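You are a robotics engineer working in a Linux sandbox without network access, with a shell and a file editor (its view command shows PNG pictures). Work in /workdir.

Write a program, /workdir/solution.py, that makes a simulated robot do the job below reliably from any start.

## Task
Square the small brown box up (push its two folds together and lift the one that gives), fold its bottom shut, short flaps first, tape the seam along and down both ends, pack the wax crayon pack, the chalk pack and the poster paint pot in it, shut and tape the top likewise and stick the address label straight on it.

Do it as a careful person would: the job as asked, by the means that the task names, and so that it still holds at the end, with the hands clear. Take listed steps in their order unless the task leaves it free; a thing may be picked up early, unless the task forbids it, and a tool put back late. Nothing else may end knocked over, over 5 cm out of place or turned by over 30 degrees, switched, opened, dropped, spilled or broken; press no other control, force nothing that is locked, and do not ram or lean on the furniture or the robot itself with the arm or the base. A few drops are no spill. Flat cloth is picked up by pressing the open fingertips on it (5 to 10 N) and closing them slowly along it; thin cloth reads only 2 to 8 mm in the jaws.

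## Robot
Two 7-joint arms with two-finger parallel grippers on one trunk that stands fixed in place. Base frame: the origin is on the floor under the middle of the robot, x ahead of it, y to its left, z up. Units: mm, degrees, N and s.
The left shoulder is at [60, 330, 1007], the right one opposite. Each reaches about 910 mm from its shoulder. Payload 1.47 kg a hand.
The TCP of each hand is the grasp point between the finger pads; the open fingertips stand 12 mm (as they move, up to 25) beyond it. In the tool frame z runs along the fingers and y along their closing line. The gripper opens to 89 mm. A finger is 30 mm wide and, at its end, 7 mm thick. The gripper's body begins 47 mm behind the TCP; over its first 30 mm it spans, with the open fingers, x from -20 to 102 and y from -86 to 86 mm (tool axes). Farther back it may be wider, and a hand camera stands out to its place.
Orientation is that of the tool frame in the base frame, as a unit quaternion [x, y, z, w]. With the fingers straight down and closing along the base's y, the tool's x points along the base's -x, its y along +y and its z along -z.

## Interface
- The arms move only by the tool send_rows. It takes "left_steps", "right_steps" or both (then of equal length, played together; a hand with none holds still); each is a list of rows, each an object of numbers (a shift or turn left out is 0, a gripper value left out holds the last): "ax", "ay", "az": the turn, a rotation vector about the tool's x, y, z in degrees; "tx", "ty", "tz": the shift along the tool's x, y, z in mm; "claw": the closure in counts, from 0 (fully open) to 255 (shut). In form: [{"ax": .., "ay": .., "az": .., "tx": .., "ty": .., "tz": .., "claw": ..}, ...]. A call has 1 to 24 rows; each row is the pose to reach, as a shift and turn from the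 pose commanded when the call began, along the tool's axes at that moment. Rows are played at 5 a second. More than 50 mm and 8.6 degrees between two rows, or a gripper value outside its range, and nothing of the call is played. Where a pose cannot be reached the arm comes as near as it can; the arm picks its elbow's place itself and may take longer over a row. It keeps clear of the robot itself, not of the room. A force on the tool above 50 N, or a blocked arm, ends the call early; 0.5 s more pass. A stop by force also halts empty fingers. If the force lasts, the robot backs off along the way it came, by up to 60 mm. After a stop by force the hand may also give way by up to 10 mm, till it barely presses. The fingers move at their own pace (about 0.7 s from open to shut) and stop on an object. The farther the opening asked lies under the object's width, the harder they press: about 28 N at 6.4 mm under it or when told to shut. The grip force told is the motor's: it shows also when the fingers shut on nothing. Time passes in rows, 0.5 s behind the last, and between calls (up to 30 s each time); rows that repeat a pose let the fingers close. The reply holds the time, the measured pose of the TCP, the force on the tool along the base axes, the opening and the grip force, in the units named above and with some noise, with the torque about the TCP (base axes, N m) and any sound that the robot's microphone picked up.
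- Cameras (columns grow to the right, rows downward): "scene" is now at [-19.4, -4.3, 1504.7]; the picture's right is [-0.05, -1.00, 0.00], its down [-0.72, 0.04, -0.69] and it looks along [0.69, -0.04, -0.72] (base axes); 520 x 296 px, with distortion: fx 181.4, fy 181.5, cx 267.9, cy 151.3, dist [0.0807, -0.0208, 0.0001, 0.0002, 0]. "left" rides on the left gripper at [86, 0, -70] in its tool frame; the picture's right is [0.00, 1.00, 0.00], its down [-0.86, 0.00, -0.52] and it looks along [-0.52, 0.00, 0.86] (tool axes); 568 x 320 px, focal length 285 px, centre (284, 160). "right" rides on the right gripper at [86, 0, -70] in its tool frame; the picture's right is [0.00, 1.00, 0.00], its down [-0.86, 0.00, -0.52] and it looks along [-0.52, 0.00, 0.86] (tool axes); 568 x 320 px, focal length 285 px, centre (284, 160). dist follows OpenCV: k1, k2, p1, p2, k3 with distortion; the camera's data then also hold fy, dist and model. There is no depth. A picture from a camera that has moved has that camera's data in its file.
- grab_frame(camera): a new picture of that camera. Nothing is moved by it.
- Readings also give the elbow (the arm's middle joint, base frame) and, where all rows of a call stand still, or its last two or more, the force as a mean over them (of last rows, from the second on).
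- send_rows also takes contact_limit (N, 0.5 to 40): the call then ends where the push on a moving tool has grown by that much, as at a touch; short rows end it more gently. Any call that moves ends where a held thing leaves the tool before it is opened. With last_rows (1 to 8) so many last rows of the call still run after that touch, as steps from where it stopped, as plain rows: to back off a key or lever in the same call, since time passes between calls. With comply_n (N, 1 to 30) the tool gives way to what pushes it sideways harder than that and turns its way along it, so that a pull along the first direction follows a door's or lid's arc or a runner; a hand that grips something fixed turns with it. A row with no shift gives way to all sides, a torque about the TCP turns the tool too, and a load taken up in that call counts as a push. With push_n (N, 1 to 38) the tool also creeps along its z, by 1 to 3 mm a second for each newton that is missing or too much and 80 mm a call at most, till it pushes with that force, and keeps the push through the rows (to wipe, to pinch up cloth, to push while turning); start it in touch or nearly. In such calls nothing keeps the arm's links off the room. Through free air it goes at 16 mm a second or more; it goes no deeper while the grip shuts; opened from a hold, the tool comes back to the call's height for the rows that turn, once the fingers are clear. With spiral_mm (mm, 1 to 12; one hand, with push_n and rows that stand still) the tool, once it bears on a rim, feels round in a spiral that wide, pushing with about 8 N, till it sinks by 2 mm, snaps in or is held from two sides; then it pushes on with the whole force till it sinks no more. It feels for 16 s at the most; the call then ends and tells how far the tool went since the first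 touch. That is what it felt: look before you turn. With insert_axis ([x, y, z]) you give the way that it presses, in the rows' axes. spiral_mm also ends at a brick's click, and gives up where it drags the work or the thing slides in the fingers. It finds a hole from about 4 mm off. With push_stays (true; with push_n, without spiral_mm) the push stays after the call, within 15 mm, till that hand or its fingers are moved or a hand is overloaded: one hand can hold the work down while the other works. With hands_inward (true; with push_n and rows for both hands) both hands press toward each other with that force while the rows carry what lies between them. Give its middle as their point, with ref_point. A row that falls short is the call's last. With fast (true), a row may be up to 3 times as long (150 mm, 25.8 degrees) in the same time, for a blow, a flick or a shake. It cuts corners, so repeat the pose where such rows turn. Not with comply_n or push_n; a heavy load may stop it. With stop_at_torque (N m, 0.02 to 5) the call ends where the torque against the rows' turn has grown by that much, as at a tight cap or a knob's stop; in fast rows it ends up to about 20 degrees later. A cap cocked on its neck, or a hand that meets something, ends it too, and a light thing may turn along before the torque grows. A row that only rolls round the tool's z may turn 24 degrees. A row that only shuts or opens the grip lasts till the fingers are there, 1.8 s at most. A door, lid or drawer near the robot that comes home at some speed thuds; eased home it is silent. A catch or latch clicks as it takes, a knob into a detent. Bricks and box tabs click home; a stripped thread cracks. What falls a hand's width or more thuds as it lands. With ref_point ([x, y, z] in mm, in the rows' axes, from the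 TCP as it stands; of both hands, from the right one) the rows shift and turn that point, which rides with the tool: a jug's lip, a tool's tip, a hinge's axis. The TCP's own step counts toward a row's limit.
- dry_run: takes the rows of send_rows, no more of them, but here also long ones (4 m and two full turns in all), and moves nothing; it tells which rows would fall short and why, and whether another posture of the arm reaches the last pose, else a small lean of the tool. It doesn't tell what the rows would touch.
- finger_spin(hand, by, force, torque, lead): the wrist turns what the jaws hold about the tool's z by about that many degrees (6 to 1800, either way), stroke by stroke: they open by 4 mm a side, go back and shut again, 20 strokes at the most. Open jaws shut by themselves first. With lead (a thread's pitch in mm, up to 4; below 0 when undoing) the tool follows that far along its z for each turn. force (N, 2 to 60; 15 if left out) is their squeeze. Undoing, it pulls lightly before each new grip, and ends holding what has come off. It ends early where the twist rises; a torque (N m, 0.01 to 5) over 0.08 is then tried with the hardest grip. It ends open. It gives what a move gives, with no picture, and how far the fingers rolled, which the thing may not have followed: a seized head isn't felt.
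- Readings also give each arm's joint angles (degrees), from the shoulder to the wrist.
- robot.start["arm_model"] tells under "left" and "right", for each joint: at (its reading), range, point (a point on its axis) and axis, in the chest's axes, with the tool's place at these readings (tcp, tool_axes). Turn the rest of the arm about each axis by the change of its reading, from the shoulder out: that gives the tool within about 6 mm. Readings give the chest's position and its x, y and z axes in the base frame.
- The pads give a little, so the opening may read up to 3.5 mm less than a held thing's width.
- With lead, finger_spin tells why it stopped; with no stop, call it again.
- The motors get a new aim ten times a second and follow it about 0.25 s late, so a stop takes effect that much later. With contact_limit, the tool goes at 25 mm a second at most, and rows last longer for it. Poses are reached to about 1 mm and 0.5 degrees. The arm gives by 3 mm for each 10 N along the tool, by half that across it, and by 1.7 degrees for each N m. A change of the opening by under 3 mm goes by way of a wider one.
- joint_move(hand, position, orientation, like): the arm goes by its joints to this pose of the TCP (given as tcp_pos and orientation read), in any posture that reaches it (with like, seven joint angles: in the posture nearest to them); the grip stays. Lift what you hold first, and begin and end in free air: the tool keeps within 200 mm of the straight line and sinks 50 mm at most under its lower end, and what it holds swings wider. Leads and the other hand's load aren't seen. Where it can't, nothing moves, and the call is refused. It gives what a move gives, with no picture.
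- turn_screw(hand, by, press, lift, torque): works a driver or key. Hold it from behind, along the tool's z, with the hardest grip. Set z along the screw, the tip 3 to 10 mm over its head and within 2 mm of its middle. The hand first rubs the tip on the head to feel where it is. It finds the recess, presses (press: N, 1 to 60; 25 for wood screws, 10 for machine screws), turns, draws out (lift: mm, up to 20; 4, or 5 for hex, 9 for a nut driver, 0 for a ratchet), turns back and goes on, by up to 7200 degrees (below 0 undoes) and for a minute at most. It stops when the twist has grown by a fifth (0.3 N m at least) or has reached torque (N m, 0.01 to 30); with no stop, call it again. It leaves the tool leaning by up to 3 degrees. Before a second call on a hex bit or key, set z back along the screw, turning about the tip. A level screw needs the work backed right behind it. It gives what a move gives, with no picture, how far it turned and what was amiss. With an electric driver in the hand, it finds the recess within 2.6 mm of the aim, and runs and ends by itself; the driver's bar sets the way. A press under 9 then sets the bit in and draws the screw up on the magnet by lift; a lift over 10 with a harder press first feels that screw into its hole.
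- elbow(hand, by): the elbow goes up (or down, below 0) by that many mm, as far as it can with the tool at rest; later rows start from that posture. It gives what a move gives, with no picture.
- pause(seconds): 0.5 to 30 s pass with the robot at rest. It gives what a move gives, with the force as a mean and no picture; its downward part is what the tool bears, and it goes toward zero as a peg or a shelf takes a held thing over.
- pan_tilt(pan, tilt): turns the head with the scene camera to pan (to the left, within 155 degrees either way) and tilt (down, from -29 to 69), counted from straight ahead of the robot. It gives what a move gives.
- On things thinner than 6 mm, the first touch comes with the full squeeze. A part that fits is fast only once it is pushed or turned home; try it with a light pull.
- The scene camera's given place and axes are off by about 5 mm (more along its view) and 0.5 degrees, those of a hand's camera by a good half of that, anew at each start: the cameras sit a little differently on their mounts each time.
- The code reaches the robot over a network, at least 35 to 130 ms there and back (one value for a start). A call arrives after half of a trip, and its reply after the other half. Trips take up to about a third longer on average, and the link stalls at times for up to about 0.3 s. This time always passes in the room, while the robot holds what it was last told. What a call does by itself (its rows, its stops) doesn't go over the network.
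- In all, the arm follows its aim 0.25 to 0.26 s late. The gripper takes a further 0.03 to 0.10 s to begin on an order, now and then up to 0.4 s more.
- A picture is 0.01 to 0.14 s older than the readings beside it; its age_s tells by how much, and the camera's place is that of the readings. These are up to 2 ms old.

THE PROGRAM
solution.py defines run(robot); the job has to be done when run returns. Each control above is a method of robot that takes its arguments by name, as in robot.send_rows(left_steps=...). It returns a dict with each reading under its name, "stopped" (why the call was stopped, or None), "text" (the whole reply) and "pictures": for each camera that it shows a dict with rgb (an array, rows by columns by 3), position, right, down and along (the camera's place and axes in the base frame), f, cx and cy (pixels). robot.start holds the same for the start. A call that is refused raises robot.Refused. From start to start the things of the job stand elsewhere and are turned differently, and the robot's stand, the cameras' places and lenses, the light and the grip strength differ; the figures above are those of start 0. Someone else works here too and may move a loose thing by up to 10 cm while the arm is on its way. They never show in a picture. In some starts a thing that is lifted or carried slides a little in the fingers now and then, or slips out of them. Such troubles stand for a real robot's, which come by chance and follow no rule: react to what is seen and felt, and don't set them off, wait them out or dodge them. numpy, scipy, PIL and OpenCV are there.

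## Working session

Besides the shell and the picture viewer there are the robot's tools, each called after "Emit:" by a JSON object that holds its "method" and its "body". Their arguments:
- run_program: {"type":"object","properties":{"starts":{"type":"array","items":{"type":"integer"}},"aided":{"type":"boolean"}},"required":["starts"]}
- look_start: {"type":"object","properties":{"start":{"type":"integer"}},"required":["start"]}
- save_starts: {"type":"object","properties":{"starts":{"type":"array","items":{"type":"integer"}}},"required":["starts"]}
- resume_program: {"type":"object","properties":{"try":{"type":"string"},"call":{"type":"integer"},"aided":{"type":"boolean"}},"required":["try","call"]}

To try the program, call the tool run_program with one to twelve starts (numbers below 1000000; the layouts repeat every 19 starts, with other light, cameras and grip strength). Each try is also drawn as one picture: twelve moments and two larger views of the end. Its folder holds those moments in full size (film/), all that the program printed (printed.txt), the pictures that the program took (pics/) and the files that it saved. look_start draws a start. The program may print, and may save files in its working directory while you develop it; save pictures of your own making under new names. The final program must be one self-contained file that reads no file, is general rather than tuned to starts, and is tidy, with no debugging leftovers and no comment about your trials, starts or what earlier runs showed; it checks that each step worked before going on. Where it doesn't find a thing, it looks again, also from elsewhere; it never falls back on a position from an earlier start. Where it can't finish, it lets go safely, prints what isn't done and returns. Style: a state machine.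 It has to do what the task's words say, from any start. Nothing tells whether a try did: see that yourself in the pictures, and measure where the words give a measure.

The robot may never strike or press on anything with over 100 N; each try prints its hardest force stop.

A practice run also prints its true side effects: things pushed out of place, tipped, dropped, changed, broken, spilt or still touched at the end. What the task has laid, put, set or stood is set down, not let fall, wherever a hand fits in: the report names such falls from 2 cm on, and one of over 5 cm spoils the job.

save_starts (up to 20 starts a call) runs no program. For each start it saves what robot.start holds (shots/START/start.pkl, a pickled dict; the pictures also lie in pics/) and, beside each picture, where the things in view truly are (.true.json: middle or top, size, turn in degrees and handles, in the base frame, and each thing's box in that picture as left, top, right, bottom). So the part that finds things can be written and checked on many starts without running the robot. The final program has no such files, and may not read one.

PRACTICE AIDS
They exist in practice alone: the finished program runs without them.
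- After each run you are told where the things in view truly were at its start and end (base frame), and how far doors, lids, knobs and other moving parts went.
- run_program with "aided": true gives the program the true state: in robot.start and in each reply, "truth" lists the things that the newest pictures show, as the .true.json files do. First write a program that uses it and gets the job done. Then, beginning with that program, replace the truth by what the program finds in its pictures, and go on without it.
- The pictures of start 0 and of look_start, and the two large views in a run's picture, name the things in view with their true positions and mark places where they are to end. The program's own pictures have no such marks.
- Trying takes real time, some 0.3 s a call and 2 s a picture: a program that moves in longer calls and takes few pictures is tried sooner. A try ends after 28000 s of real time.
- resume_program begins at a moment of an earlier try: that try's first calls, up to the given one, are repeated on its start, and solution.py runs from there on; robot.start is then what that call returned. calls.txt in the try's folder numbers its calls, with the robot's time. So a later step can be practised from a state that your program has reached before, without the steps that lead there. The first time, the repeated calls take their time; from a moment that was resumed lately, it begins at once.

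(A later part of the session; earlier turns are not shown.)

```bash
cd /workdir && sed -n 1,345p src/d_job.py
```

```text
# ---------------------------------------------------------------- the job

HOME = {"left": Pose(np.array([590.0, 330.0, 1060.0]), upright(0)),
        "right": Pose(np.array([480.0, -470.0, 1070.0]), upright(0))}
LEVEL = Pose(np.array([700.0, 330.0, 1000.0]), upright(0, 80))    # here the left wrist is bent upward
BY_THE_GUN = Pose(np.array([580.0, -470.0, 1060.0]), upright(-60))
PLAIN_POSTURE = (0, 0, 0, 90, 0, 90, 0)
WINGED_POSTURE = (-40, 14, 43, 89, -9, 81, 3)
PINCH_POSTURE = (45, 0, 0, 143, -100, 80, 52)
GUN_POSTURE = (15, 15, -40, 90, 10, 80, 40)
LABEL_POSTURE = (60, 39, -35, 136, 31, -70, 103)
WORK_X, WORK_Y, WORK_ANGLE = 625.0, (-255.0, -190.0), 57.0   # where both arms get at all of the box
GOODS = (CRAYONS, CHALK, POT)


class Job:
    """The state machine: each state does one step, checks it and names the next state."""

    def __init__(self, arms, eyes):
        self.arms, self.eyes = arms, eyes
        self.tube = self.box = self.gun = self.gun_home = self.gun_grasp = self.grasp = self.work_place = None
        self.taped = False
        self.things = {}
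        self.packed = []

    def run(self):
        state = "survey"
        while state:
            state = getattr(self, state)()

    # ---- helpers

    def look(self, *hands):
        return [self.eyes.picture(self.arms, hand) for hand in hands]

    def go_home(self, hand, by_way_of=()):
        """Take the hand to its rest, and undo the elbow's drift."""
        self.arms.go(hand, [*by_way_of, HOME[hand]])
        self.arms.swing(hand, HOME[hand], PLAIN_POSTURE)

    def box_view(self, hand):
        box = self.box
        if hand == "left":
            return looking(box.point(260, 0, 230), box.point(20, 0, -40), box.angle - 90)
        return looking(box.point(0, -200, 280), box.point(0, 0, -50), box.angle - 180)

    def observe_box(self, *hands):
        """Take these hands to their views of the box, and measure it anew."""
        self.arms.move(**{hand: self.box_view(hand) for hand in hands}, gently=True,
                       openings=dict.fromkeys(hands, FULL_OPENING))
        self.box = self.eyes.box(self.look(*hands), self.box)
        return self.box

    def obstacles(self, but=None):
        things = [thing for name, thing in self.things.items() if name != but]
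        return things + self.gun.blocks() + ([self.box.block()] if self.box else [])

    def room(self, pose, opening, but=None, load=np.empty((0, 3))):
        """How far the hand in this pose, with a load's points, stays from the things around."""
        points = np.vstack([hand_points(opening), load]) @ pose.R.T + pose.p
        return min(thing.distance(points) for thing in self.obstacles(but))

    # ---- states

    def survey(self):
        """Look the table over from several sides, which also calibrates the hand cameras."""
        arms = self.arms
        for hand in ("right", "left"):
            arms.swing(hand, HOME[hand], PLAIN_POSTURE)
        arms.move(left=looking([660, 120, 1200], [660, 120, 0], 0), gently=True,
                  right=looking([660, -400, 1230], [660, -400, 0], 0), openings=dict.fromkeys(HANDS, FULL_OPENING))
        pictures = self.look("right", "left")
        middle = self.eyes.mat_middle(pictures)
        for hand, sides in (("right", ((75, 0, 400), (0, 0, 0), (-75, 0, 450))), ("left", ((-70, 280, 420), (0, 0, 0), (80, 260, 400)))):
            for angle, aside, height in sides:
                if not height:
                    arms.go(hand, arms.pose(hand)._replace(R=upright(0, 20)))
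                    continue
                eye = at_height(middle, middle[2] + height) + aside * Y - 50 * X
                arms.go(hand, within_reach(hand, looking(eye, middle + aside / 4 * Y, angle)), gently=True)
                pictures += self.look(hand)
            self.go_home(hand)
        self.tube, self.gun, self.things = self.eyes.survey(pictures)
        self.gun_home = self.gun
        self.work_place = np.array([WORK_X, np.clip(self.tube.middle[1] + 28, *WORK_Y), self.tube.fold[2]])
        return "square_up"

    def fold_fingers(self):
        """Both hands' poses on the mat, just outside the two folds of the flat box."""
        tube = self.tube
        axes, away = turn(Z, tube.angle), heading(tube.angle)
        lefts = [fingertips_at(tube.fold - 15 * tube.right + shift * away + 8 * Z,
                               axes @ turn(Y, -pitch) @ turn(X, -10) @ upright(0))
                 for pitch in (28, 34, 40, 46) for shift in (5, -15, 25)]
        rights = [Pose(tube.fold + 385 * tube.right + shift * away + pitch / 8 * Z - R @ [-15, 0, 26], R)
                  for pitch in (0, 8, 16, 24) for R in [axes @ turn(Y, -pitch) @ turn(X, -9) @ upright(-90)]
                  for shift in (-8, -25, 12)]
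        return [max(poses, key=lambda pose: min(self.room(pose, 0), 12, EASY_SPAN + 12 - span(hand, pose.shifted(60 * Z))))
                for hand, poses in zip(HANDS, (lefts, rights))]

    def square_up(self):
        """Push the two folds of the flat box together and lift the right one, which gives."""
        arms = self.arms
        left, right = self.fold_fingers()
        arms.move(left=within_reach("left", left.shifted(150 * Z)), right=within_reach("right", right.shifted(170 * Z)), gently=True)
        self.tube = tube = self.eyes.tube(self.look("right", "left"), self.tube)
        left, right = self.fold_fingers()
        arms.move(left=[within_reach("left", left.shifted(110 * Z)), left.shifted(60 * Z), left.shifted(22 * Z)],
                  right=[within_reach("right", right.shifted(110 * Z)), right.shifted(60 * Z), right.shifted(22 * Z)],
                  openings=dict.fromkeys(HANDS, 0))
        for hand, pose in zip(HANDS, (left, right)):
            need(arms.go(hand, pose.shifted(-12 * Z), touch=3), "a finger found no mat")
            need(arms.pose(hand).p[2] < pose.p[2] + 4.5, "a finger came down on the box")
        left = arms.pose("left").shifted(0.5 * Z + 12 * tube.right)
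        right = arms.pose("right").shifted(1.5 * Z)
        arms.move(left=left, right=right)
        need(arms.go("right", right.shifted(-40 * tube.right), touch=3), "the fingers did not meet the folds")
        right = arms.pose("right")

        def lifted(angle, squeeze, higher=0):
            return right.shifted((150 * sin(angle) + higher) * Z - (150 * (1 - cos(angle)) + squeeze) * tube.right)

        arms.go("right", lifted(0, 26), step=8, loaded=True)
        push = arms.force("right") @ tube.right
        need(push > 7, "the folds slipped from the fingers")
        firm = np.clip(26 * 24 / push, 30, 48)
        arms.go("right", lifted(0, firm), step=5, loaded=True)
        arms.go("right", lifted(12, firm), step=3, loaded=True)
        arms.go("right", [lifted(20, 31, -3), lifted(30, 27, -3), lifted(45, 24, -4)], step=8, loaded=True)
        need(arms.force("right") @ tube.right < 18, "the fold did not give")
        swivel = min(0.0, 2 - tube.angle)
        pivot = tube.middle

        def swivelled(pose, share=1.0):
            R = turn(Z, swivel * share)
            return Pose(pivot + R @ (pose.p - pivot), R @ pose.R)

        if swivel:
            shares = np.linspace(0, 1, 6)[1:]
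            arms.move(left=[swivelled(left, share) for share in shares], step=8, loaded=True,
                      right=[swivelled(lifted(45, 24, -4), share) for share in shares])
        for arcs in ([(60, 24, -5), (72, 24, -5)], [(62, 9, 3), (50, -5, 5), (40, -22, 5)]):
            arms.go("right", [swivelled(lifted(*arc)) for arc in arcs], step=10, loaded=True)
            arms.rest(4)
        tube = Tube(swivelled(Pose(tube.fold, np.eye(3))).p, tube.angle + swivel, 47.0)
        arms.move(left=swivelled(left).shifted(-10 * tube.right + 50 * Z), step=20,
                  right=arms.pose("right").shifted(20 * tube.right + 80 * Z))
        arms.move(left=[arms.pose("left").backed(130), HOME["left"]], openings=dict.fromkeys(HANDS, FULL_OPENING),
                  right=[arms.pose("right").at_height(1000),
                         view_from_above("right", tube.middle - 30 * tube.right, 450, tube.angle)], gently=True)
        self.tube = self.eyes.tube(self.look("right"), tube)
        need(self.tube.opened > 25, "the box stayed flat")
        return "stand_up"

    @staticmethod
    def tube_section(opened):
        """The corners of the box's section and the pinch of its upper flap, from its left fold."""
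        wall = np.array([0, -150 * cos(opened), 150 * sin(opened)])
        corners = np.array([0 * Y, -224 * Y, wall, wall - 224 * Y])
        R = np.column_stack([-Y, -Z, X]) @ turn(Y, 30) @ turn(Z, 180)
        return corners, Pose(wall + [10 - TUBE / 2, -70, CARD / 2], R)

    def stand_up(self):
        """Bend the box past square so that it stays open, and stand it with its bottom up."""
        arms, tube = self.arms, self.tube

        def holding(fold, axes, opened):
            pinch = self.tube_section(opened)[1]
            return Pose(fold + axes @ pinch.p, axes @ pinch.R)

        start = tube.fold + CARD * Z
        pinch = holding(start, turn(Z, tube.angle), tube.opened)
        arms.go("right", HOME["right"])
        arms.swing("right", Pose(np.array([520.0, -220.0, 1020.0]), self.tube_section(0)[1].R), PINCH_POSTURE)
        arms.go("right", pinch.backed(70), 55, gently=True)
        arms.go("right", pinch, step=20)
        need(1.5 < arms.grip("right", 0) < 7, "the fingers missed the flap")
        arms.carrying.add("right")
        fold = np.array([660, tube.middle[1] + 40, start[2] + 1])
        arms.go("right", [holding(start + share * (fold - start) + 2 * Z,
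                                  turn(Z, tube.angle * (1 - share)) @ turn(X, -64 * share), tube.opened)
                          for share in np.linspace(0, 1, 9)[1:]], step=20, swing=5)
        bends = [holding(fold - 2 * Z, turn(X, -roll), opened)
                 for opened, roll in ((60, 58), (79, 48), (100, 37), (118, 27), (133, 18))]
        arms.go("right", bends, step=12, swing=5, loaded=True)
        arms.rest(25)                   # the creases take a set only in time
        arms.go("right", bends[3:0:-1], step=12, swing=5, loaded=True)

        corners = self.tube_section(79)[0]
        middle = corners.mean(axis=0)
        corners = np.vstack([corners + TUBE / 2 * X, corners - TUBE / 2 * X]) - middle
        start = fold + turn(X, -48) @ middle

        def carried(share, height):
            axes = turn(Z, WORK_ANGLE * share) @ turn(Y, 90 * share) @ turn(X, -48 * (1 - share))
            z = self.work_place[2] + height - (corners @ axes.T)[:, 2].min()
            return holding(at_height(start + share * (self.work_place - start), z) - axes @ middle, axes, 79)

        arms.go("right", [carried(share, 30) for share in np.linspace(0, 1, 11)] + [carried(1, 12)], step=20, swing=5)
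        need(arms.go("right", carried(1, -10), touch=3), "the box did not come to stand")
        arms.grip("right", 40)
        arms.go("right", arms.pose("right").backed(65), step=20)
        aside = np.array([440.0, -560.0, 1080.0])
        arms.go("right", [arms.pose("right").shifted(40 * Z - 40 * X), arms.pose("right")._replace(p=aside)])
        arms.swing("right", Pose(aside, upright(-90)), PLAIN_POSTURE)
        self.box = Box(self.work_place, WORK_ANGLE, bottom_up=True, shear=-11.0)
        return "fold_short_flaps"

    def fold_short_flaps(self):
        """Push both short flaps in at once; the open right hand then holds both down."""
        arms = self.arms
        self.go_home("left")
        arms.swing("left", HOME["left"], WINGED_POSTURE)
        arms.lower_elbow("left", 1190)          # or the wrist would lock straight at the near end
        box = self.observe_box(*HANDS)

        def pushing(flap, folded, radius, offset, lean):
            stage = replace(box, shear=box.shear * np.clip(1 - folded / 50, 0, 1))
            point, _, into = stage.on_flap(flap, max(folded, box.flaps[flap] - 16), radius, offset)
            return touching(point, box.leaning(lean, 0, -box.along if flap == "near" else -box.across), into)

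        # The two pushes are offset so that they square the box too.
        left = [pushing("near", folded, radius, -20, 62) for folded, radius in
                ((-90, 56), (10, 56), (30, 56), (50, 55), (70, 54), (85, 52), (102, 50))]
        right = [pushing("far", folded, radius, 5, lean) for folded, radius, lean in
                 ((-90, 56, 8), (10, 56, 8), (30, 57, 4), (50, 58, 0), (70, 59, 0), (83, 60, 0), (92, 60, 0))]
        arms.move(left=left[0].backed(45), right=within_reach("right", right[0].shifted(55 * Z)),
                  openings=dict.fromkeys(HANDS, 0))
        arms.move(left=left[0], right=[right[0].shifted(25 * Z), right[0]], step=20)
        need(not arms.move(left=left[1:], right=right[1:], step=8, touch=20), "a short flap jammed")
        need(min(arms.force(hand)[2] for hand in HANDS) > 0.5, "a short flap slipped from the finger")
        left, right = pushing("near", 102, 50, 15, 62), pushing("far", 92, 60, -36, 0)
        arms.move(left=left, right=right, step=8, loaded=True)
        R, openings = right.R, np.linspace(0, FULL_OPENING, 9)[1:]
        arms.go("right", [fingertips_at(box.point(-52 * (1 - opening / FULL_OPENING), -36, -6), R, opening)
                          for opening in openings], openings, step=20, loaded=True)
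        hold = arms.aim["right"]
        arms.go("left", left.backed(60).shifted(20 * Z), step=15)
        arms.go("right", [hold.shifted(-18 * Z), hold.shifted(-7 * Z)], step=6, loaded=True)
        self.box = replace(box, shear=0.0, flaps={**box.flaps, "far": 97.0, "near": 97.0})
        box = self.observe_box("left")
        need(min(box.flaps["far"], box.flaps["near"]) > 80, "a short flap sprang up")
        return "fold_long_flaps"

    def fold_long_flaps(self):
        """The left hand rolls one long flap over the short ones, the right one folds the other."""
        arms, box = self.arms, self.box

        def rolling(folded, lift=0.0):
            point, out, into = box.on_flap("left", folded, 58, HALF_LENGTH - 16)
            return Pose(point + (CARD / 2 - lift) * into, frame(-box.along * cos(20) - out * sin(20), out))

        def straddling(folded, inward=22.0):
            point = box.on_flap("right", folded, 55)[0]
            return fingertips_at(point + inward * box.across, upright(box.angle - 90), 44)

        pinch = rolling(box.flaps["left"])
        arms.go("left", pinch.backed(70), 45)
        arms.go("left", pinch, step=25)
        need(1.5 < arms.grip("left", 0) < 7, "the fingers missed the long flap")
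        arms.go("left", [rolling(folded) for folded in (15, 30, 45, 60, 75)], step=8, loaded=True)

        start = box.flaps["right"]
        arms.shift("right", 110 * Z - 10 * box.across, step=20)
        arms.go("right", straddling(start, 0).shifted(55 * Z), 44)
        arms.go("right", straddling(start, 0), step=15)
        need(not arms.go("right", [straddling(folded) for folded in (start, 15, 30, 45, 60, 73)], step=8, touch=20),
             "a long flap jammed")
        arms.go("left", rolling(75, 3), 10, loaded=True)
        arms.go("left", rolling(75, 3).backed(60), step=10, loaded=True)
        arms.go("right", straddling(89), step=5, loaded=True)
        arms.press("right", 10)

        hold = fingertips_at(box.point(82, 0, 12), box.leaning(55, 0, -box.along), 50)
        arms.go("left", [hold.shifted(40 * Z + 40 * box.along), hold.shifted(25 * Z)], 50)
        arms.go("left", hold.shifted(3 * Z), step=10)
        arms.press("left", 20)
        arms.shift("right", 60 * Z, step=20)
        self.box = replace(box, flaps=dict.fromkeys(box.flaps, 90.0))
        box = self.observe_box("right")
        need(min(box.flaps.values()) > 82, "the flaps do not lie flat")
        return "take_gun"

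    # ---- taping

    def gun_on_box(self, along, up, tilt):
        """The hand's pose for the roller's middle over the seam, the gun tilted forward."""
        box = self.box
        ahead = -Z * cos(tilt) - box.along * sin(tilt)
        axes = np.column_stack([ahead, np.cross(ahead, box.across), -box.across])
        return Pose(box.point(along, 0, up) + axes @ self.gun_grasp.p, axes @ self.gun_grasp.R)

    def gun_aloft(self):
        """The hand's pose for the gun hanging in free air beside the box."""
        return Gun(np.zeros(3), -20).hand(self.gun_grasp, roll=70)._replace(p=np.array([600.0, -450.0, 1040.0]))

    def take_gun(self):
        """Take the tape gun by the front of its handle, the fingers tilted if it lies far off."""
        arms = self.arms
        view = view_from_above("right", self.gun.point(-130, 30), 320, self.gun.angle)
        arms.go("right", BY_THE_GUN, FULL_OPENING)
        arms.swing("right", BY_THE_GUN, GUN_POSTURE)
        arms.go("right", view, gently=True)
        for final in (False, True):
            self.gun = self.eyes.gun(self.look("right"), self.gun)
            tilt = max(gun.tilt_needed() for gun in (self.gun, self.gun_home)[:1 + self.taped])
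            self.gun_grasp = Gun.grasp(tilt)
            grasp = self.gun.hand(self.gun_grasp)
            if not final:
                arms.go("right", within_reach("right", grasp.backed(110)), gently=True)
        arms.go("right", grasp.backed(55), 44)
        need(not arms.go("right", grasp, touch=10), "the fingers came down on the gun")
        need(18 < arms.grip("right", 0) < 26, "the fingers missed the gun's handle")
        arms.carrying.add("right")
        arms.go("right", self.gun.hand(self.gun_grasp, 25, 4), step=10, swing=3)
        if self.taped or tilt:
            return "lay_gun"
        arms.go("right", within_reach("right", self.gun.hand(self.gun_grasp, 70, 15)), step=10, swing=3)
        arms.go("right", self.gun_aloft(), step=25, swing=6, gently=True)
        return "tape"

    def roller_place(self):
        """Where the roller is, along the seam and over the box's upper face."""
        pose = self.arms.pose("right")
        offset = pose.p - pose.R @ self.gun_grasp.R.T @ self.gun_grasp.p - self.box.point()
        return offset @ self.box.along, offset[2]

    def tape(self):
        """Run the tape up the far end, along the seam and down the near end, and cut it."""
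        arms, at = self.arms, self.gun_on_box
        lean = next((lean for lean in (-15, -10) if span("right", at(-142, -58, lean)) < EASY_SPAN), -5)
        arms.go("right", [at(-150, 30, 5), at(-142, -58, lean)], step=25, swing=6, gently=True)
        need(arms.go("right", at(-108, -58, lean), touch=2), "the roller did not meet the box")
        wall = self.roller_place()[0]
        self.box = box = replace(self.box, foot=self.box.foot + (wall + 125.3) * self.box.along)
        arms.heard.clear()
        corner = [at(-121.3 + 10 * (1 - cos(angle)), 14 * sin(angle) + 2, (lean - 5) / 2) for angle in (30, 60, 90)]
        arms.go("right", [at(-121.3, -58, lean), at(-121.3, -5, lean), *corner, at(-98, 17, -5)], step=5, loaded=True)
        need(arms.go("right", at(-98, 2, -5), touch=2.5, loaded=True), "the roller did not meet the seam")
        self.gun_grasp = self.gun_grasp.shifted((12.3 - self.roller_place()[1]) * X)
        arms.go("right", [at(-90, 9, -5), at(0, 9, -5)], step=6, loaded=True)
        need("rip" in arms.heard, "the tape did not take on the box")
```

```bash
cd /workdir && sed -n 346,650p src/d_job.py
```

```text
        hold = touching(box.point(25, 58), box.leaning(35, 30, heading(box.angle - 56)), -Z)
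        arms.shift("left", 30 * Z, step=15)
        arms.go("left", [hold.shifted(45 * Z + 70 * box.along + 20 * box.across), hold.shifted(25 * Z)], 0)
        arms.go("left", hold.shifted(4 * Z), step=10)
        arms.press("left", 18)

        arms.go("right", [at(40, 8.5, 10), at(70, 8, 30), at(108, 7, 50)], step=7, loaded=True)
        arms.go("right", [at(116, 4.5, 57), at(121, -0.5, 64), at(123, -8, 70)], step=3, swing=3, loaded=True)
        end = 123.0
        for down in (-22, -42, -63):
            end += np.clip(arms.force("right") @ box.along - 5, -3, 3) / 2
            arms.go("right", at(end, down, 70), step=5, loaded=True)
        arms.heard.clear()
        for tilt in (55, 48, 44, 40, 36, 32, 28):
            blade = 26.1 * cos(tilt) - 11.3 * sin(tilt)
            arms.go("right", at(end + max(0, blade - 12), down, tilt), step=8, swing=3, loaded=True)
            if "snap" in arms.heard:
                break
        arms.go("right", at(152, down, tilt), step=6, loaded=True)
        arms.go("right", [at(165, 40, 30), at(0, 80, 10)], step=20)
        need("snap" in arms.heard, "the tape was not cut")
        arms.shift("left", 50 * Z + 10 * box.across, step=15)
        self.taped = True
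        return "lay_gun"

    def lay_gun(self):
        """Lay the gun in its place or, if that takes another grasp, as near to it as this one reaches."""
        arms, grasp = self.arms, self.gun_grasp
        spot = self.gun_home.hand(grasp if self.taped else Gun.grasp(0), 25)
        self.gun = replace(self.gun_home, roller=self.gun_home.roller + within_reach("right", spot, 8 * (not self.taped)).p - spot.p)
        if arms.pose("right").p[2] > 900:
            arms.go("right", [self.gun_aloft(), within_reach("right", self.gun.hand(grasp, 70, 15))],
                    step=25, swing=6, gently=True)
        arms.go("right", [self.gun.hand(grasp, 25, 4), self.gun.hand(grasp, 8)], step=10, swing=3)
        need(arms.go("right", self.gun.hand(grasp, -10), touch=6), "the gun did not come to rest")
        arms.grip("right", 44)
        arms.go("right", arms.pose("right").backed(70))
        astray = norm(self.gun.roller - self.gun_home.roller) > 30
        if not self.taped or astray and not self.box.bottom_up:
            return "take_gun"
        arms.go("right", BY_THE_GUN)
        return "check_tape"

    def check_tape(self):
        box = self.observe_box(*HANDS)
        need(min(box.flaps.values()) > 80, "the tape does not hold the flaps")
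        self.go_home("left")
        return "turn_over" if box.bottom_up else "take_label"

    def turn_over(self):
        """Pinch one of the flaps that the box stands on, and turn the box onto its bottom."""
        arms, box = self.arms, self.box
        goal = Box(self.work_place, WORK_ANGLE, bottom_up=False)

        def turned(angle):
            share = np.clip((angle - 30) / 120, 0, 1)
            R = turn(Z, share * (goal.angle - box.angle)) @ turn(box.along, angle)
            middle = box.foot + share * (goal.foot - box.foot) + (90 + 45 * np.sqrt(abs(sin(angle)))) * Z
            return Pose(middle + R @ (100 * box.along - HALF_WIDTH * box.across - 71 * Z), R @ frame(-box.along, Z))

        def clear_of(pose):
            return Pose(pose.backed(80).p + 110 * Z, turn(box.across, 25) @ pose.R)

        pinch = turned(0)
        hold = fingertips_at(box.point(-10), upright(box.angle - 180), FULL_OPENING)
        aside = Pose(np.array([540.0, 40.0, 1000.0]), upright(-35, 80))
        arms.go("left", [LEVEL, aside, clear_of(pinch)], 26)
        arms.go("right", [hold.shifted(60 * Z), hold.shifted(3 * Z)], step=25)
        free = arms.pose("right")
        arms.press("right", 22)
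        drag = (arms.pose("right").p - free.p) @ box.across
        arms.go("right", arms.aim["right"].shifted(-1.2 * drag * box.across), loaded=True)
        arms.go("left", [pinch.backed(55), pinch.backed(42)], step=25)
        for sway in (2, -2, 4, -4, 0):
            if not arms.go("left", pinch, step=5, touch=9):
                break
            steady = arms.aim["right"]          # swaying the box frees the short flap, which has to give way
            arms.go("right", [steady.shifted(sway * box.across), steady], step=1, loaded=True)
        else:
            raise Trouble("the fingers did not get round the flap")
        need(1.5 < arms.grip("left", 0) < 7, "the fingers missed the flap")
        arms.carrying.add("left")
        arms.shift("right", 30 * Z, step=20)
        arms.go("right", Pose(HOME["right"].p + [60, -40, 0], upright(-80)))
        arms.go("left", [turned(angle) for angle in (2, 6, *range(15, 166, 15), 172)], step=15)
        arms.go("left", turned(180).shifted(12 * Z), step=8)
        need(arms.go("left", turned(180).shifted(-14 * Z), touch=6), "the box did not come to stand")
        steady = Pose(arms.pose("left").p - 140 * goal.along, goal.leaning(10, 0, -goal.along))
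        arms.go("right", [within_reach("right", steady.shifted(110 * Z)), steady.backed(55), steady], 34, step=25)
        need(1.5 < arms.grip("right", 0) < 7, "the fingers missed the flap")
        arms.grip("left", 12)
        arms.go("left", arms.pose("left").backed(55), step=10)
        arms.grip("right", 24)
        arms.go("right", arms.pose("right").backed(60), step=15)
        self.go_home("left", [clear_of(turned(180)), Pose(aside.p + [20, 80, 30], aside.R @ turn(Z, -90)), LEVEL])
        self.box, self.taped = replace(goal, flaps={**goal.flaps, "near": 17.0}), False
        self.observe_box("right")
        return "spread_flaps"

    def spread_flaps(self):
        """Open the hand inside the box, which bends the long flaps out of its way."""
        arms, box = self.arms, self.box

        def inside(up):
            return Pose(box.point(15, 0, up), upright(box.angle - 90))

        arms.go("right", inside(130), 20)
        need(not arms.go("right", inside(-25), touch=5), "the hand did not get into the box")
        for opening, up in ((55, -29), (68, -35), (80, -41), (FULL_OPENING, -47)):
            arms.go("right", inside(up), opening, loaded=True)
        arms.grip("right", 20)
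        arms.go("right", inside(140))
        self.observe_box("right")
        return "fetch"

    # ---- packing

    def grasps(self, good, hand):
        """The ways in which the hand can take the good, best first, each as (room, pose)."""
        angles = np.arange(0, 360, 15) if good.name == POT else good.angle + np.array([0, 180])
        ahead = bearing(good.foot - SHOULDERS[hand])
        ways = []
        for angle, tilt in itertools.product(angles, (0,) if hand == "right" else (0, 15, -15, 30, -30, 45)):
            twist = abs(wrap(angle - ahead))
            lowest = good.foot[2] + 5 + 24 * cos(tilt) + 15 * abs(sin(tilt))
            pose = Pose(at_height(good.foot, max(lowest, good.top[2] - 2)), upright(angle, tilt))
            if hand == "right" and good.name != POT:
                pose = pose.shifted(25 * heading(angle)).at_height(max(pose.p[2], good.foot[2] + 33))
            if twist < 130 and max(span(hand, pose), span(hand, pose.backed(80))) < EASY_SPAN + 6:
                room = min(self.room(pose.backed(back), good.size[1] + 22, good.name) for back in (0, 40))
                ways.append((min(room, 20) - 0.15 * abs(tilt) - 0.03 * twist, room, pose))
        return [(room, pose) for _, room, pose in sorted(ways, key=lambda way: -way[0])]

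    def best_grasp(self, good):
        """The right hand's grasp if it has one with room enough, else the left hand's."""
        ways = [(hand, *way) for hand in ("right", "left") for way in self.grasps(good, hand)[:1]]
        need(ways, f"the {good.name} is out of reach")
        hand, _, pose = max(ways, key=lambda way: min(way[1], 6))
        return hand, pose

    def outline(self, good, pose):
        """Points on the good in the tool frame of a hand that holds it in this pose."""
        grid = np.array(list(itertools.product(np.linspace(-0.5, 0.5, 5), (-0.5, 0, 0.5), (0, 0.5, 1))))
        return (good.foot + grid * good.size @ turn(Z, good.angle).T - pose.p) @ pose.R

    def turn_hand(self, hand, goal, height):
        """Go to the goal at a safe height, the hand turning by way of straight ahead."""
        start = self.arms.pose(hand)
        ahead = bearing(goal.p - SHOULDERS[hand])
        twists = [wrap(bearing(pose.R[:, 1]) + 90 - ahead) for pose in (start, goal)]
        middle = Pose((start.p + goal.p) / 2, upright(ahead + np.mean(twists)))
        way = [start, middle, goal] if abs(twists[0] - twists[1]) > 90 else [start, goal]
        way = [within_reach(hand, pose.at_height(max(height, pose.p[2]))) for pose in way]
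        self.arms.go(hand, way + [goal], step=35, gently=True)

    def fetch(self):
        """Take up the next good; the left hand passes on what the right one cannot reach."""
        arms = self.arms
        name = GOODS[len(self.packed)]
        for _ in range(4):
            good = self.things[name]
            hand, grasp = self.best_grasp(good)
            other = HANDS[hand == "left"]
            if other == "left":
                self.turn_hand(other, HOME[other], 900)
            arms.grip(hand, FULL_OPENING)
            self.turn_hand(hand, within_reach(hand, grasp.backed(110)), 980 if hand == "right" else 900)
            self.things[name] = self.eyes.thing(self.look(hand), good)
            good, was = self.things[name], good
            if norm(good.foot - was.foot) < 15 and self.best_grasp(good)[0] == hand:
                break
        else:
            raise Trouble(f"the {name} does not stay in place")
        grasp = min((pose for _, pose in self.grasps(good, hand)), key=lambda pose: norm(grasp.turn_to(pose)))
        arms.go(hand, grasp.backed(45), good.size[1] + 22)
        need(not arms.go(hand, grasp, touch=8), f"the fingers came down on the {name}")
        need(abs(arms.grip(hand, 0) + 1.5 - good.size[1]) < 5, f"the fingers missed the {name}")
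        arms.carrying.add(hand)
        load = self.outline(good, grasp)
        sidesteps = [0 * X] + [45 * heading(angle) for angle in range(90, 271, 45)]
        sidestep = max(sidesteps, key=lambda step: min(12, *(
            self.room(grasp.shifted(step + up * Z), good.size[1], name, load) for up in (10, 35, 60, 85))))
        arms.go(hand, [grasp.shifted(8 * Z), grasp.shifted(sidestep + 10 * Z),
                       within_reach(hand, grasp.shifted(sidestep + 80 * Z))], step=20)
        self.grasp = grasp
        return "pack" if hand == "right" else "pass_on"

    def pass_on(self):
        """The left hand sets its good down on a free spot that the right hand reaches."""
        arms, grasp = self.arms, self.grasp
        good = self.things[GOODS[len(self.packed)]]
        load, choices = self.outline(good, grasp), []
        facing = bearing(grasp.R[:, 1]) + 90
        for x, y, angle in itertools.product((50, 80, 110), range(-60, 161, 20), range(-90, 61, 30)):
            foot = np.array([self.eyes.mat_front + x, y, good.foot[2]])
            R = turn(Z, angle - facing)
            pose = Pose(foot + R @ (grasp.p - good.foot), R @ grasp.R)
            if span("left", pose.backed(60)) < EASY_SPAN:
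                room = self.room(pose, good.size[1] + 14, good.name, load)
                moved = replace(good, foot=foot, angle=good.angle + angle - facing)
                reach = span("right", Pose(foot + 140 * Z, upright(0)))
                choices.append((min(room, 25) - 0.3 * max(0, reach - 590) - 0.02 * abs(angle), room, pose, moved))
        choices.sort(key=lambda choice: -choice[0])
        spot = next(((pose, moved) for _, room, pose, moved in choices
                     if room > 8 and any(room > 10 for room, _ in self.grasps(moved, "right")[:1])), None)
        need(spot, f"there is no free spot for the {good.name}")
        pose, moved = spot
        self.turn_hand("left", within_reach("left", pose.shifted(100 * Z)), 885)
        arms.go("left", pose.shifted(12 * Z), step=25)
        need(arms.go("left", pose.shifted(-12 * Z), touch=3), f"the {good.name} did not come to rest")
        arms.grip("left", good.size[1] + 14)
        self.things[good.name] = moved
        arms.go("left", arms.pose("left").backed(70), step=25)
        return "fetch"

    def pack(self):
        """Set the good down in the box: the packs on each other, the pot beside them."""
        arms, box = self.arms, self.box
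        good = self.things[GOODS[len(self.packed)]]
        held = self.grasp.p[2] - good.foot[2]
        if good.name == POT:
            R, base, way = upright(box.angle + 60), 0, [(-40, 150), (-47, 60), (-47, 0)]
        else:
            R, way = upright(box.angle - 60), [(-5, 150), (-5, 63), (8, 28), (20, -2)]
            base = sum(SIZES[name][2] for name in self.packed)
        poses = [Pose(box.point(along, 0, up), R) for along, up in way]
        rest = poses[-1].at_height(box.foot[2] + FLOOR + base + held)
        self.turn_hand("right", poses[0], 985)
        arms.go("right", poses[0].shifted(-20 * Z), step=20)
        need(arms.go("right", poses[1:] + [rest.shifted(-10 * Z)], touch=4), f"the {good.name} found no rest")
        need(arms.pose("right").p[2] < rest.p[2] + 10, f"the {good.name} did not go down into the box")
        arms.grip("right", good.size[1] + 5)
        self.packed.append(self.things.pop(good.name).name)
        arms.shift("right", (good.size[2] - held + 32) * Z, step=15)
        arms.grip("right", 20)
        arms.go("right", poses[::-1], step=25)
        self.turn_hand("right", self.box_view("right"), 985)
        self.observe_box("right")
        return "fetch" if len(self.packed) < len(GOODS) else "fold_short_flaps"

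    # ---- the label

    @staticmethod
    def edgewise(point, angle, dip):
        """Fingers one over the other, pointing along the heading and dipped."""
        return Pose(point, frame(heading(angle) * cos(dip) - Z * sin(dip), heading(angle + 90)))

    def take_label(self):
        """Pinch the label's overhanging end and lift it off the feeder."""
        arms, label = self.arms, self.things[LABEL]
        arms.go("left", view_from_above("left", label.foot, 260, label.angle), gently=True)
        label = self.eyes.thing(self.look("left"), label)
        self.go_home("left")
        end = label.foot - 82 * heading(label.angle)

        def near(back, up, dip):
            return self.edgewise(end - back * heading(label.angle) + up * Z, label.angle, dip)

        ready = self.edgewise(np.array([620.0, 170.0, 980.0]), 0, 0)
        arms.go("left", [LEVEL, ready])
        arms.swing("left", ready, LABEL_POSTURE)
        arms.go("left", [near(70, 150, 0), near(60, 55, 0), near(31, 17, 15)], 20)
        need(not arms.go("left", near(8, 4, 15), touch=8), "the fingers met the feeder")
        arms.grip("left", 0)
        arms.go("left", near(16, 55, 15), step=10)
        arms.go("left", near(60, 190, 0), step=15)
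        return "stick_label"

    def stick_label(self):
        """Lay the label along one long flap, from its free end on, and press it down."""
        arms = self.arms
        box = self.observe_box("right")
        way = [self.edgewise(box.point(along, 39, up), box.angle - 90, dip) for along, up, dip in
               ((60, 140, 0), (60, 100, 0), (68, 70, 5), (78, 45, 12), (86, 25, 20), (88, 20, 25))]
        arms.move(left=way[0], right=looking(box.point(0, -200, 130), box.point(0, 39, 30), box.angle - 180),
                  step=20, gently=True)
        self.look("right")
        arms.go("left", way[1:], step=6)

        def press(along):
            pose = fingertips_at(box.point(along, 38), upright(box.angle - 180), 70)
            arms.go("right", pose.shifted(45 * Z), 70)
            arms.go("right", pose.shifted(4 * Z), step=15)
            arms.press("right", 12, rows=6)

        press(-20)
        arms.go("left", way[-1].shifted(4 * Z), 10)
        arms.go("left", way[-1].shifted(4 * Z + 60 * box.along), step=5)
        arms.go("left", way[-1].shifted(60 * Z + 120 * box.along), step=20)
        for along in (35, -38):
            arms.shift("right", 25 * Z, step=20)
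            press(along)
        arms.shift("right", 60 * Z, step=20)
        self.observe_box("right")
        self.go_home("right")
        return None


def run(robot):
    job = Job(Arms(robot), Eyes())
    job.run()
```

```bash
cd /workdir && cat dev/lg.sh dev/sub.py; grep -n "=====" runs/044_start0/log.txt; awk '/===== tape/,/===== lay_gun/' runs/044_start0/log.txt | cut -c1-230 | sed 's/ J [-0-9 ]*//g'
```

```text
#!/bin/bash
# lg.sh run from to [J]: compact log
if [ -z "$4" ]; then F='s/ J( -?[0-9]+){7}//g'; else F='s/zzzz//'; fi
awk -v a=$2 -v b=$3 '($1+0>=a && $1+0<=b) || (/^=====/ && $3+0>=a && $3+0<=b)' /workdir/runs/$1/log.txt | sed -E "$F" | sed -E 's/ -0 / 0 /g' | sed -E "s/ L[0-9]+ t/ t/; s/box\[/[/; s/ t90//; s/ \| / /" | cut -c1-${W:-230}
def sub(f,pairs):
    s=open(f).read()
    for a,b in pairs:
        assert s.count(a)==1,(s.count(a),a)
        s=s.replace(a,b)
    open(f,'w').write(s)
1:===== survey 0
21:===== square_up 19
42:===== stand_up 39
59:===== fold_short_flaps 55
78:===== fold_long_flaps 71
98:===== take_gun 89
111:===== tape 101
168:===== lay_gun 129
176:===== check_tape 136
183:===== turn_over 141
210:===== spread_flaps 166
222:===== fetch 176
232:===== pack 185
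245:===== fetch 196
253:===== pass_on 203
259:===== fetch 208
269:===== pack 217
===== tape 101
102 L794 t241 |r 754 -327 1122 F 0 0 -4 w22|(l F -0 -0 8) | box[574 -293 858] y-35 t90 bb=85 fb=84 rw=90
      roller s-151.3 h30.6 F 0.1 -4.2
103 L794 t243 |r 796 -359 1017 F -0 0 -4 w22|(l F 0 0 8) | box[574 -293 858] y-35 t90 bb=85 fb=84 rw=90
      roller s-143.1 h-57.7 F 0.4 -4.3
104 L795 t245 |r 783 -347 1017 F 1 -0 -5 w22|(l F 0 1 5) | box[574 -293 858] y-35 t90 bb=82 fb=80 rw=90 TOUCH
      roller s-125.5 h-57.7 F -0.9 -4.8
105 L800 t250 |r 753 -328 1102 F 5 -3 -1 w22|(l F -3 1 5) | box[572 -291 860] y-34 t90 bb=83 fb=81 rw=90
      roller s-112.6 h18.1 F -6.0 -1.4
106 L800 t251 |r 736 -314 1103 F 1 -0 -0 w22|(l F -0 1 4) | box[568 -287 858] y-34 t90 bb=84 fb=84 rw=88
      roller s-95.4 h18.3 F -0.9 -0.3
107 L801 t252 |r 737 -315 1101 F 0 -0 -2 w22| box[568 -287 858] y-34 t90 bb=86 fb=86 rw=88 heard: rip TOUCH
      roller s-95.3 h16.3 F -0.3 -2.3
108 L803 t256 |r 657 -261 1101 F 0 -1 4 w22| box[568 -287 858] y-34 t90 bb=86 fb=86 rw=88 heard: rip, rip, rip
      roller s-2.1 h11.6 F -0.7 4.3
109 L807 t258 |l 532 -174 970 F -1 -0 0 w50|(r F 1 -1 6) | box[568 -287 858] y-34 t90 bb=86 fb=86 rw=88
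      roller s-1.8 h11.6 F -1.3 5.7
110 L808 t260 |l 624 -150 961 F 0 0 -0 w0|(r F 0 1 5) | box[568 -287 858] y-34 t90 bb=86 fb=86 rw=88
      roller s-1.2 h11.6 F 0.2 4.7
111 L809 t261 |l 627 -153 941 F 0 0 0 w0|(r F 1 -0 4) | box[568 -287 858] y-34 t90 bb=86 fb=86 rw=88
      roller s-1.3 h11.6 F -0.7 4.0
112 L810 t264 |l 627 -152 933 F -2 2 16 w0|(r F 1 -0 5) | box[568 -288 858] y-34 t90 bb=86 fb=86 rw=88
      roller s-0.9 h11.3 F -1.0 5.3
113 L812 t269 |r 525 -167 1097 F 0 0 7 w22|(l F -2 2 18) | box[568 -288 858] y-34 t90 bb=87 fb=87 rw=88 heard: rip, rip, rip
      roller s56.4 h9.9 F -0.2 6.6
114 L812 t273 |r 432 -103 1059 F 1 -1 2 w22|(l F -1 2 17) | box[568 -288 858] y-34 t90 bb=88 fb=88 rw=88 heard: rip, rip, rip
      roller s101.2 h10.6 F -1.4 2.5
115 L813 t279 |r 393 -74 1013 F -1 0 6 w23|(l F -2 1 18) | box[568 -288 858] y-34 t90 bb=88 fb=88 rw=88
      roller s115.2 h5.5 F 1.0 5.7
116 L813 t281 |r 385 -70 996 F 1 1 5 w24|(l F -2 2 17) | box[568 -288 858] y-34 t90 bb=88 fb=88 rw=88
      roller s117.9 h-0.1 F -0.4 5.4
117 L817 t282 |r 387 -70 982 F -2 -1 7 w26|(l F -2 2 16) | box[568 -288 858] y-34 t90 bb=88 fb=88 rw=88
      roller s115.6 h-12.5 F 0.8 6.7
118 L817 t283 |r 388 -70 964 F -2 -0 9 w29|(l F -1 2 17) | box[568 -288 858] y-34 t90 bb=88 fb=88 rw=88
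      roller s112.3 h-26.9 F 1.4 9.4
119 L817 t285 |r 392 -70 946 F -2 -0 13 w31|(l F -2 2 18) | box[568 -288 858] y-34 t90 bb=88 fb=88 rw=88 heard: rip
      roller s107.8 h-40.4 F 1.4 12.6
120 L821 t287 |r 416 -87 986 F -2 -0 15 w32|(l F -0 2 17) | box[568 -288 858] y-34 t90 rw=88 heard: rip
      roller s103.2 h-41.1 F 1.4 14.8
121 L821 t288 |r 429 -97 1003 F -2 2 17 w32|(l F 0 1 16) | box[568 -287 858] y-34 t90 rw=88
      roller s100.2 h-39.6 F 2.9 16.8
122 L821 t289 |r 438 -103 1012 F -3 1 19 w33|(l F 1 2 16) | box[568 -287 858] y-34 t90 rw=88 heard: rip
      roller s98.4 h-38.0 F 2.5 19.3
123 L821 t290 |r 447 -109 1021 F -3 -0 22 w33|(l F -3 5 18) | box[568 -287 858] y-34 t90 rw=88
      roller s96.7 h-36.6 F 2.0 21.5
124 L821 t291 |r 455 -114 1029 F -5 2 26 w33|(l F -2 4 17) | box[569 -287 858] y-34 t90 rw=88
      roller s96.1 h-34.5 F 5.1 25.8
125 L821 t292 |r 463 -120 1037 F -2 0 28 w34|(l F -1 4 18) | box[569 -287 858] y-34 t90 rw=88
      roller s94.7 h-33.0 F 1.3 28.1
126 L821 t293 |r 472 -125 1044 F -4 2 31 w34|(l F -1 2 19) | box[569 -287 858] y-34 t90 rw=88
      roller s93.7 h-31.0 F 4.1 30.9
127 L824 t295 |r 451 -113 1041 F 4 -2 25 w35|(l F -2 2 18) | box[568 -288 858] y-34 t90 rw=88
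      roller s116.8 h-33.4 F -4.0 24.8
128 L825 t299 |r 631 -240 1119 F -0 0 -4 w22|(l F -1 1 18) | box[568 -289 858] y-34 t90 rw=88 heard: rip, snap
      roller s13.9 h26.0 F 0.4 -3.7
129 L827 t300 |l 632 -145 966 F -1 0 0 w0|(r F 0 0 -5) | box[569 -285 858] y-34 t90 rw=88
      roller s14.0 h26.0 F 0.1 -4.8
===== lay_gun 129
```

```bash
cd /workdir && cat dev/mock.py; tail -12 runs/044_start5/log.txt | cut -c1-200
```

```text
import sys,glob,pickle,numpy as np
sys.path.insert(0,'/workdir/dev')
from scipy.spatial.transform import Rotation as Rot
from scipy.spatial import cKDTree
from kin import Kin, load as kload
import tab
src=''.join(open(f).read() for f in sorted(glob.glob('/workdir/src/[a-d]_*.py')))
import types; M=types.ModuleType('sol'); sys.modules['sol']=M; exec(compile(src,'sol','exec'),M.__dict__)
M.need=lambda c,m:None
np.set_printoptions(precision=0,suppress=True,linewidth=190)
K=kload(0)
def jac(k,q):
    pp,RR,P,A=k.fk(q,True); return pp,RR,np.vstack([np.cross(A,pp-P).T,200*A.T]),P
def step(k,q,pose):
    for it in range(12):
        pp,RR,J,P=jac(k,q); e=np.r_[pose.p-pp,200*Rot.from_matrix(pose.R@RR.T).as_rotvec()]
        n=np.linalg.norm(e)
        if n<.7: break
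        free=np.ones(7,bool)
        for _ in range(3):
            Jf=J*free; dq=np.degrees(Jf.T@np.linalg.solve(Jf@Jf.T+25*np.eye(6),e*min(1,18/n))); bad=(q+dq<k.rng[:,0]+1)|(q+dq>k.rng[:,1]-1)
            if not (bad&free).any(): break
            free&=~bad
        q=np.clip(q+dq,k.rng[:,0]+1,k.rng[:,1]-1)
    return q,n,np.linalg.svd(J*(np.minimum(q-k.rng[:,0],k.rng[:,1]-q)>2),compute_uv=False)[-1],P
def margin(k,q):
    m=np.minimum(q-k.rng[:,0],k.rng[:,1]-q); return m.min(),int(m.argmin())+1
def track(h,q,poses):
    k=K[h]; out=[]
    for p in poses:
        q0=q; q,e,sv,P=step(k,q,p); out.append((q,e,sv,margin(k,q)[0],P[3],P[4]))
    return out
def solutions(h,pose,n=150,seed=0):
    k=K[h]; rng=np.random.default_rng(seed); S=[]
    for _ in range(n):
        q,e=k.ik(pose.p,pose.R,rng.uniform(k.rng[:,0]+15,k.rng[:,1]-15),40)
        if e<.5 and all(np.abs(q-s).max()>12 for s in S): S.append(q)
    return S
def nearest(h,pose,like):
    k=K[h]; like=np.array(like,float); q,e=k.ik(pose.p,pose.R,like,60); C=[q] if e<.5 else []
    if not C or np.linalg.norm(q-like)>50: C+=sorted(solutions(h,pose,30),key=lambda q:np.linalg.norm(q-like))[:2]
    out=[]
    for q in C:
        for _ in range(40):
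            J=jac(k,q)[2]; n=np.linalg.svd(J)[2][-1]; d=np.clip(n@(like-q),-6,6)
            q2=step(k,q+d*n*.7,pose)[0]
            if abs(d)<.5 or margin(k,q2)[0]<2: break
            q=q2
        out.append(q)
    return min(out,key=lambda q:np.linalg.norm(q-like))
class S: state=''; job=None; notes={}; rows=[]; count={}
def line():
    f=sys._getframe()
    while f and f.f_code.co_name!=S.state: f=f.f_back
    return f.f_lineno if f else 0
def note(kind,val,bad,extra=''):
    if bad:
        k=(S.state+str(S.count[S.state]),kind)
        if k not in S.notes or bad>S.notes[k][0]: S.notes[k]=(bad,round(val),'L%d'%line(),extra)
class Mock:
    class Refused(Exception): pass
    def __init__(s,i,check=True):
        s.start=pickle.load(open(f'/workdir/shots/{i}/start.pkl','rb')); s.docheck=check
        s.q={h:np.array(s.start[h+'_joint angles']) for h in M.HANDS}; s.w=dict(left=89.,right=89.)
        s.P={h:M.Pose(np.array(s.start[h+'_tcp_pos']),Rot.from_quat(s.start[h+'_orientation']).as_matrix()) for h in M.HANDS}; s.t=0; s.n=0
    def reply(s,stopped=None):
        r=dict(stopped=stopped,text='',clock=s.t); s.n+=1
        for h in M.HANDS: r.update({h+'_tcp_pos':s.P[h].p,h+'_orientation':Rot.from_matrix(s.P[h].R).as_quat(),h+'_gripper_width':s.w[h],h+'_contact_force':np.zeros(3),h+'_joint angles':s.q[h],h+'_elbow':K[h].fk(s.q[h],True)[2][3]})
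        if S.state=='square_up': r['right_contact_force']=np.array([0,-16.,0])
        if S.state=='tape': r['text']='heard: rip, snap' if S.job.arms.pose('right').R[2,2]>S.snap else ''
        return r
    def check(s,hs,swing=False):
        for h in hs:
            s.q[h],e,sv,P=step(K[h],s.q[h],s.P[h]); m,j=margin(K[h],s.q[h]); q=s.q[h]
            S.rows.append((S.state+str(S.count[S.state]),line(),h,s.P[h],q,swing))
            note(h[0]+' ik',e,max(0,e-2),q); note(h[0]+' j%d'%j,m,max(0,7-m),q); note(h[0]+' sv',sv,max(0,SV-sv)*(abs(q[4])+abs(q[0])>8),q)
        if not s.docheck: return
        pts={h:M.hand_points(round(s.w[h]))@s.P[h].R.T+s.P[h].p for h in M.HANDS}
        d=cKDTree(pts['left']).query(pts['right'])[0].min(); note('hands',d,max(0,22-d))
        for h in hs:
            sp=M.span(h,s.P[h]); note(h[0]+' span',sp,max(0,sp-632,150-sp))
            if S.job.gun and S.state!='survey':
                for t in S.job.obstacles():
                    if t.name=='box' or (t.name in('gun','tape roll') and 'gun' in S.state) or (S.state in('fetch','pass_on','pack') and t.name==M.GOODS[min(2,len(S.job.packed))]) or (t.name==M.LABEL and 'label' in S.state): continue
                    d=t.distance(pts[h]); note(h[0]+' '+t.name,d,max(0,10-d))
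            on=pts[h][pts[h][:,0]>490]
            if len(on) and S.state not in('square_up',): z=on[:,2].min()-730; note(h[0]+' table',z,max(0,-z))
    def send_rows(s,left_steps=None,right_steps=None,**kw):
        st={h:v for h,v in zip(M.HANDS,(left_steps,right_steps)) if v}; P0=dict(s.P); n=len(next(iter(st.values()))); assert n<=24
        for i in range(n):
            for h,rows in st.items():
                r=rows[i]; new=M.Pose(P0[h].p+P0[h].R@[r['tx'],r['ty'],r['tz']],P0[h].R@Rot.from_rotvec([r['ax'],r['ay'],r['az']],degrees=True).as_matrix())
                assert M.norm(new.p-s.P[h].p)<50 and M.norm(new.turn_to(s.P[h]))<8.6,(S.state,line())
                s.t+=max(.2,M.norm(new.p-s.P[h].p)/25*('contact_limit' in kw))/len(st); s.P[h]=new
                if 'claw' in r: s.w[h]=89*(1-r['claw']/255)
            s.check(st)
            if S.state=='tape' and 'right' in st and kw.get('contact_limit')==2 and S.job.roller_place()[0]>-126: return s.reply('as much as')
            if S.state=='tape' and 'right' in st and kw.get('contact_limit')==2.5 and S.job.roller_place()[1]<13: return s.reply('as much as')
        s.t+=.6; return s.reply()
    def joint_move(s,hand,position,orientation,like):
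        s.P[hand]=M.Pose(np.array(position),Rot.from_quat(orientation).as_matrix()); s.q[hand]=nearest(hand,s.P[hand],like); s.t+=4; s.check([hand],True); return s.reply()
    def elbow(s,hand,by):
        k=K[hand]; q=s.q[hand]; z=lambda q:k.fk(q,True)[2][3][2]; goal=z(q)+by
        for _ in range(200):
            if abs(z(q)-goal)<2: break
            v=np.linalg.svd(jac(k,q)[2])[2][-1]; q=step(k,q+v*2*np.sign((z(q+v)-z(q))*(goal-z(q))),s.P[hand])[0]
        s.q[hand]=q; s.t+=3; return s.reply()
    def pause(s,seconds): return s.reply()
SV=22; S.snap=2
class E:
    mat_front=510.
    def __init__(s,i,yaw=-5):
        s.T=tab.truth(i); s.yaw=yaw
        if i==16: s.T={**tab.truth(10),**s.T}
    def picture(s,arms,hand): s.n=getattr(s,'n',0)+1
    def mat_middle(s,p): return s.survey(0)[0].middle
    def survey(s,p):
        T=s.T; t=T['small brown box']; g=T['red tape gun']
        return (M.Tube(M.at_height(np.array(t['centre'])-112*M.heading(t['yaw']),732),t['yaw']+90),M.Gun(M.at_height(np.array(g['centre'])+M.turn(M.Z,g['yaw'])@[143.5,-50,0],759),g['yaw']),
          {n:M.Thing(n,M.at_height(T[n]['centre'],805 if n==M.LABEL else 730),M.wrap(T[n]['yaw']+90,180),M.SIZES[n]) for n in M.SIZES})
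    tube=gun=thing=lambda s,p,prior:prior
    def box(s,p,prior):
        if S.state=='fold_short_flaps' and prior.flaps['far']>90 and prior.bottom_up: return M.replace(prior,angle=prior.angle+s.yaw)
        return prior
def play(i,check=True,yaw=-5):
    r=Mock(i,check); S.notes={}; S.rows=[]; S.count={}; job=S.job=M.Job(M.Arms(r),E(i,yaw)); state='survey'; seq=[]
    while state and len(seq)<60:
        S.state=state; seq.append(state); S.count[state]=S.count.get(state,0)+1
        try: state=getattr(job,state)()
        except Exception as e:
            import traceback; print(traceback.format_exc()[-600:]); break
    return r,job,seq
if __name__=='__main__':
    for i in [int(a) for a in sys.argv[1:] if a.isdigit()]:
        r,job,seq=play(i,'-k' not in sys.argv,(-1,-4,-8)[i%3])
        print('==',i,'t',round(r.t),'calls',r.n,'pics',job.eyes.n,'relays',seq.count('pass_on'),'guns',seq.count('take_gun'),'y',job.work_place[1])
        for k,v in S.notes.items(): print('  ',*k,*v[1:])
Traceback (most recent call last):
  File "solution.py", line 1214, in run
    state = getattr(job, state)()
  File "solution.py", line 575, in square_up
    need(arms.pose(hand).p[2] < pose.p[2] + 4.5, "a finger came down on the box")
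    ~~~~^^^^^^^^^^^^^^^^^^^^^^^^^^^^^^^^^^^^^^^^^^^^^^^^^^^^^^^^^^^^^^^^^^^^^^^^^
  File "solution.py", line 27, in need
    raise Trouble(complaint)
<run_path>.Trouble: a finger came down on the box

26 LOOK v026_square_up_l box[714 -195 734] y-122 t0 rw=2
27 LOOK v027_square_up_r box[714 -195 734] y-122 t0 rw=2
```

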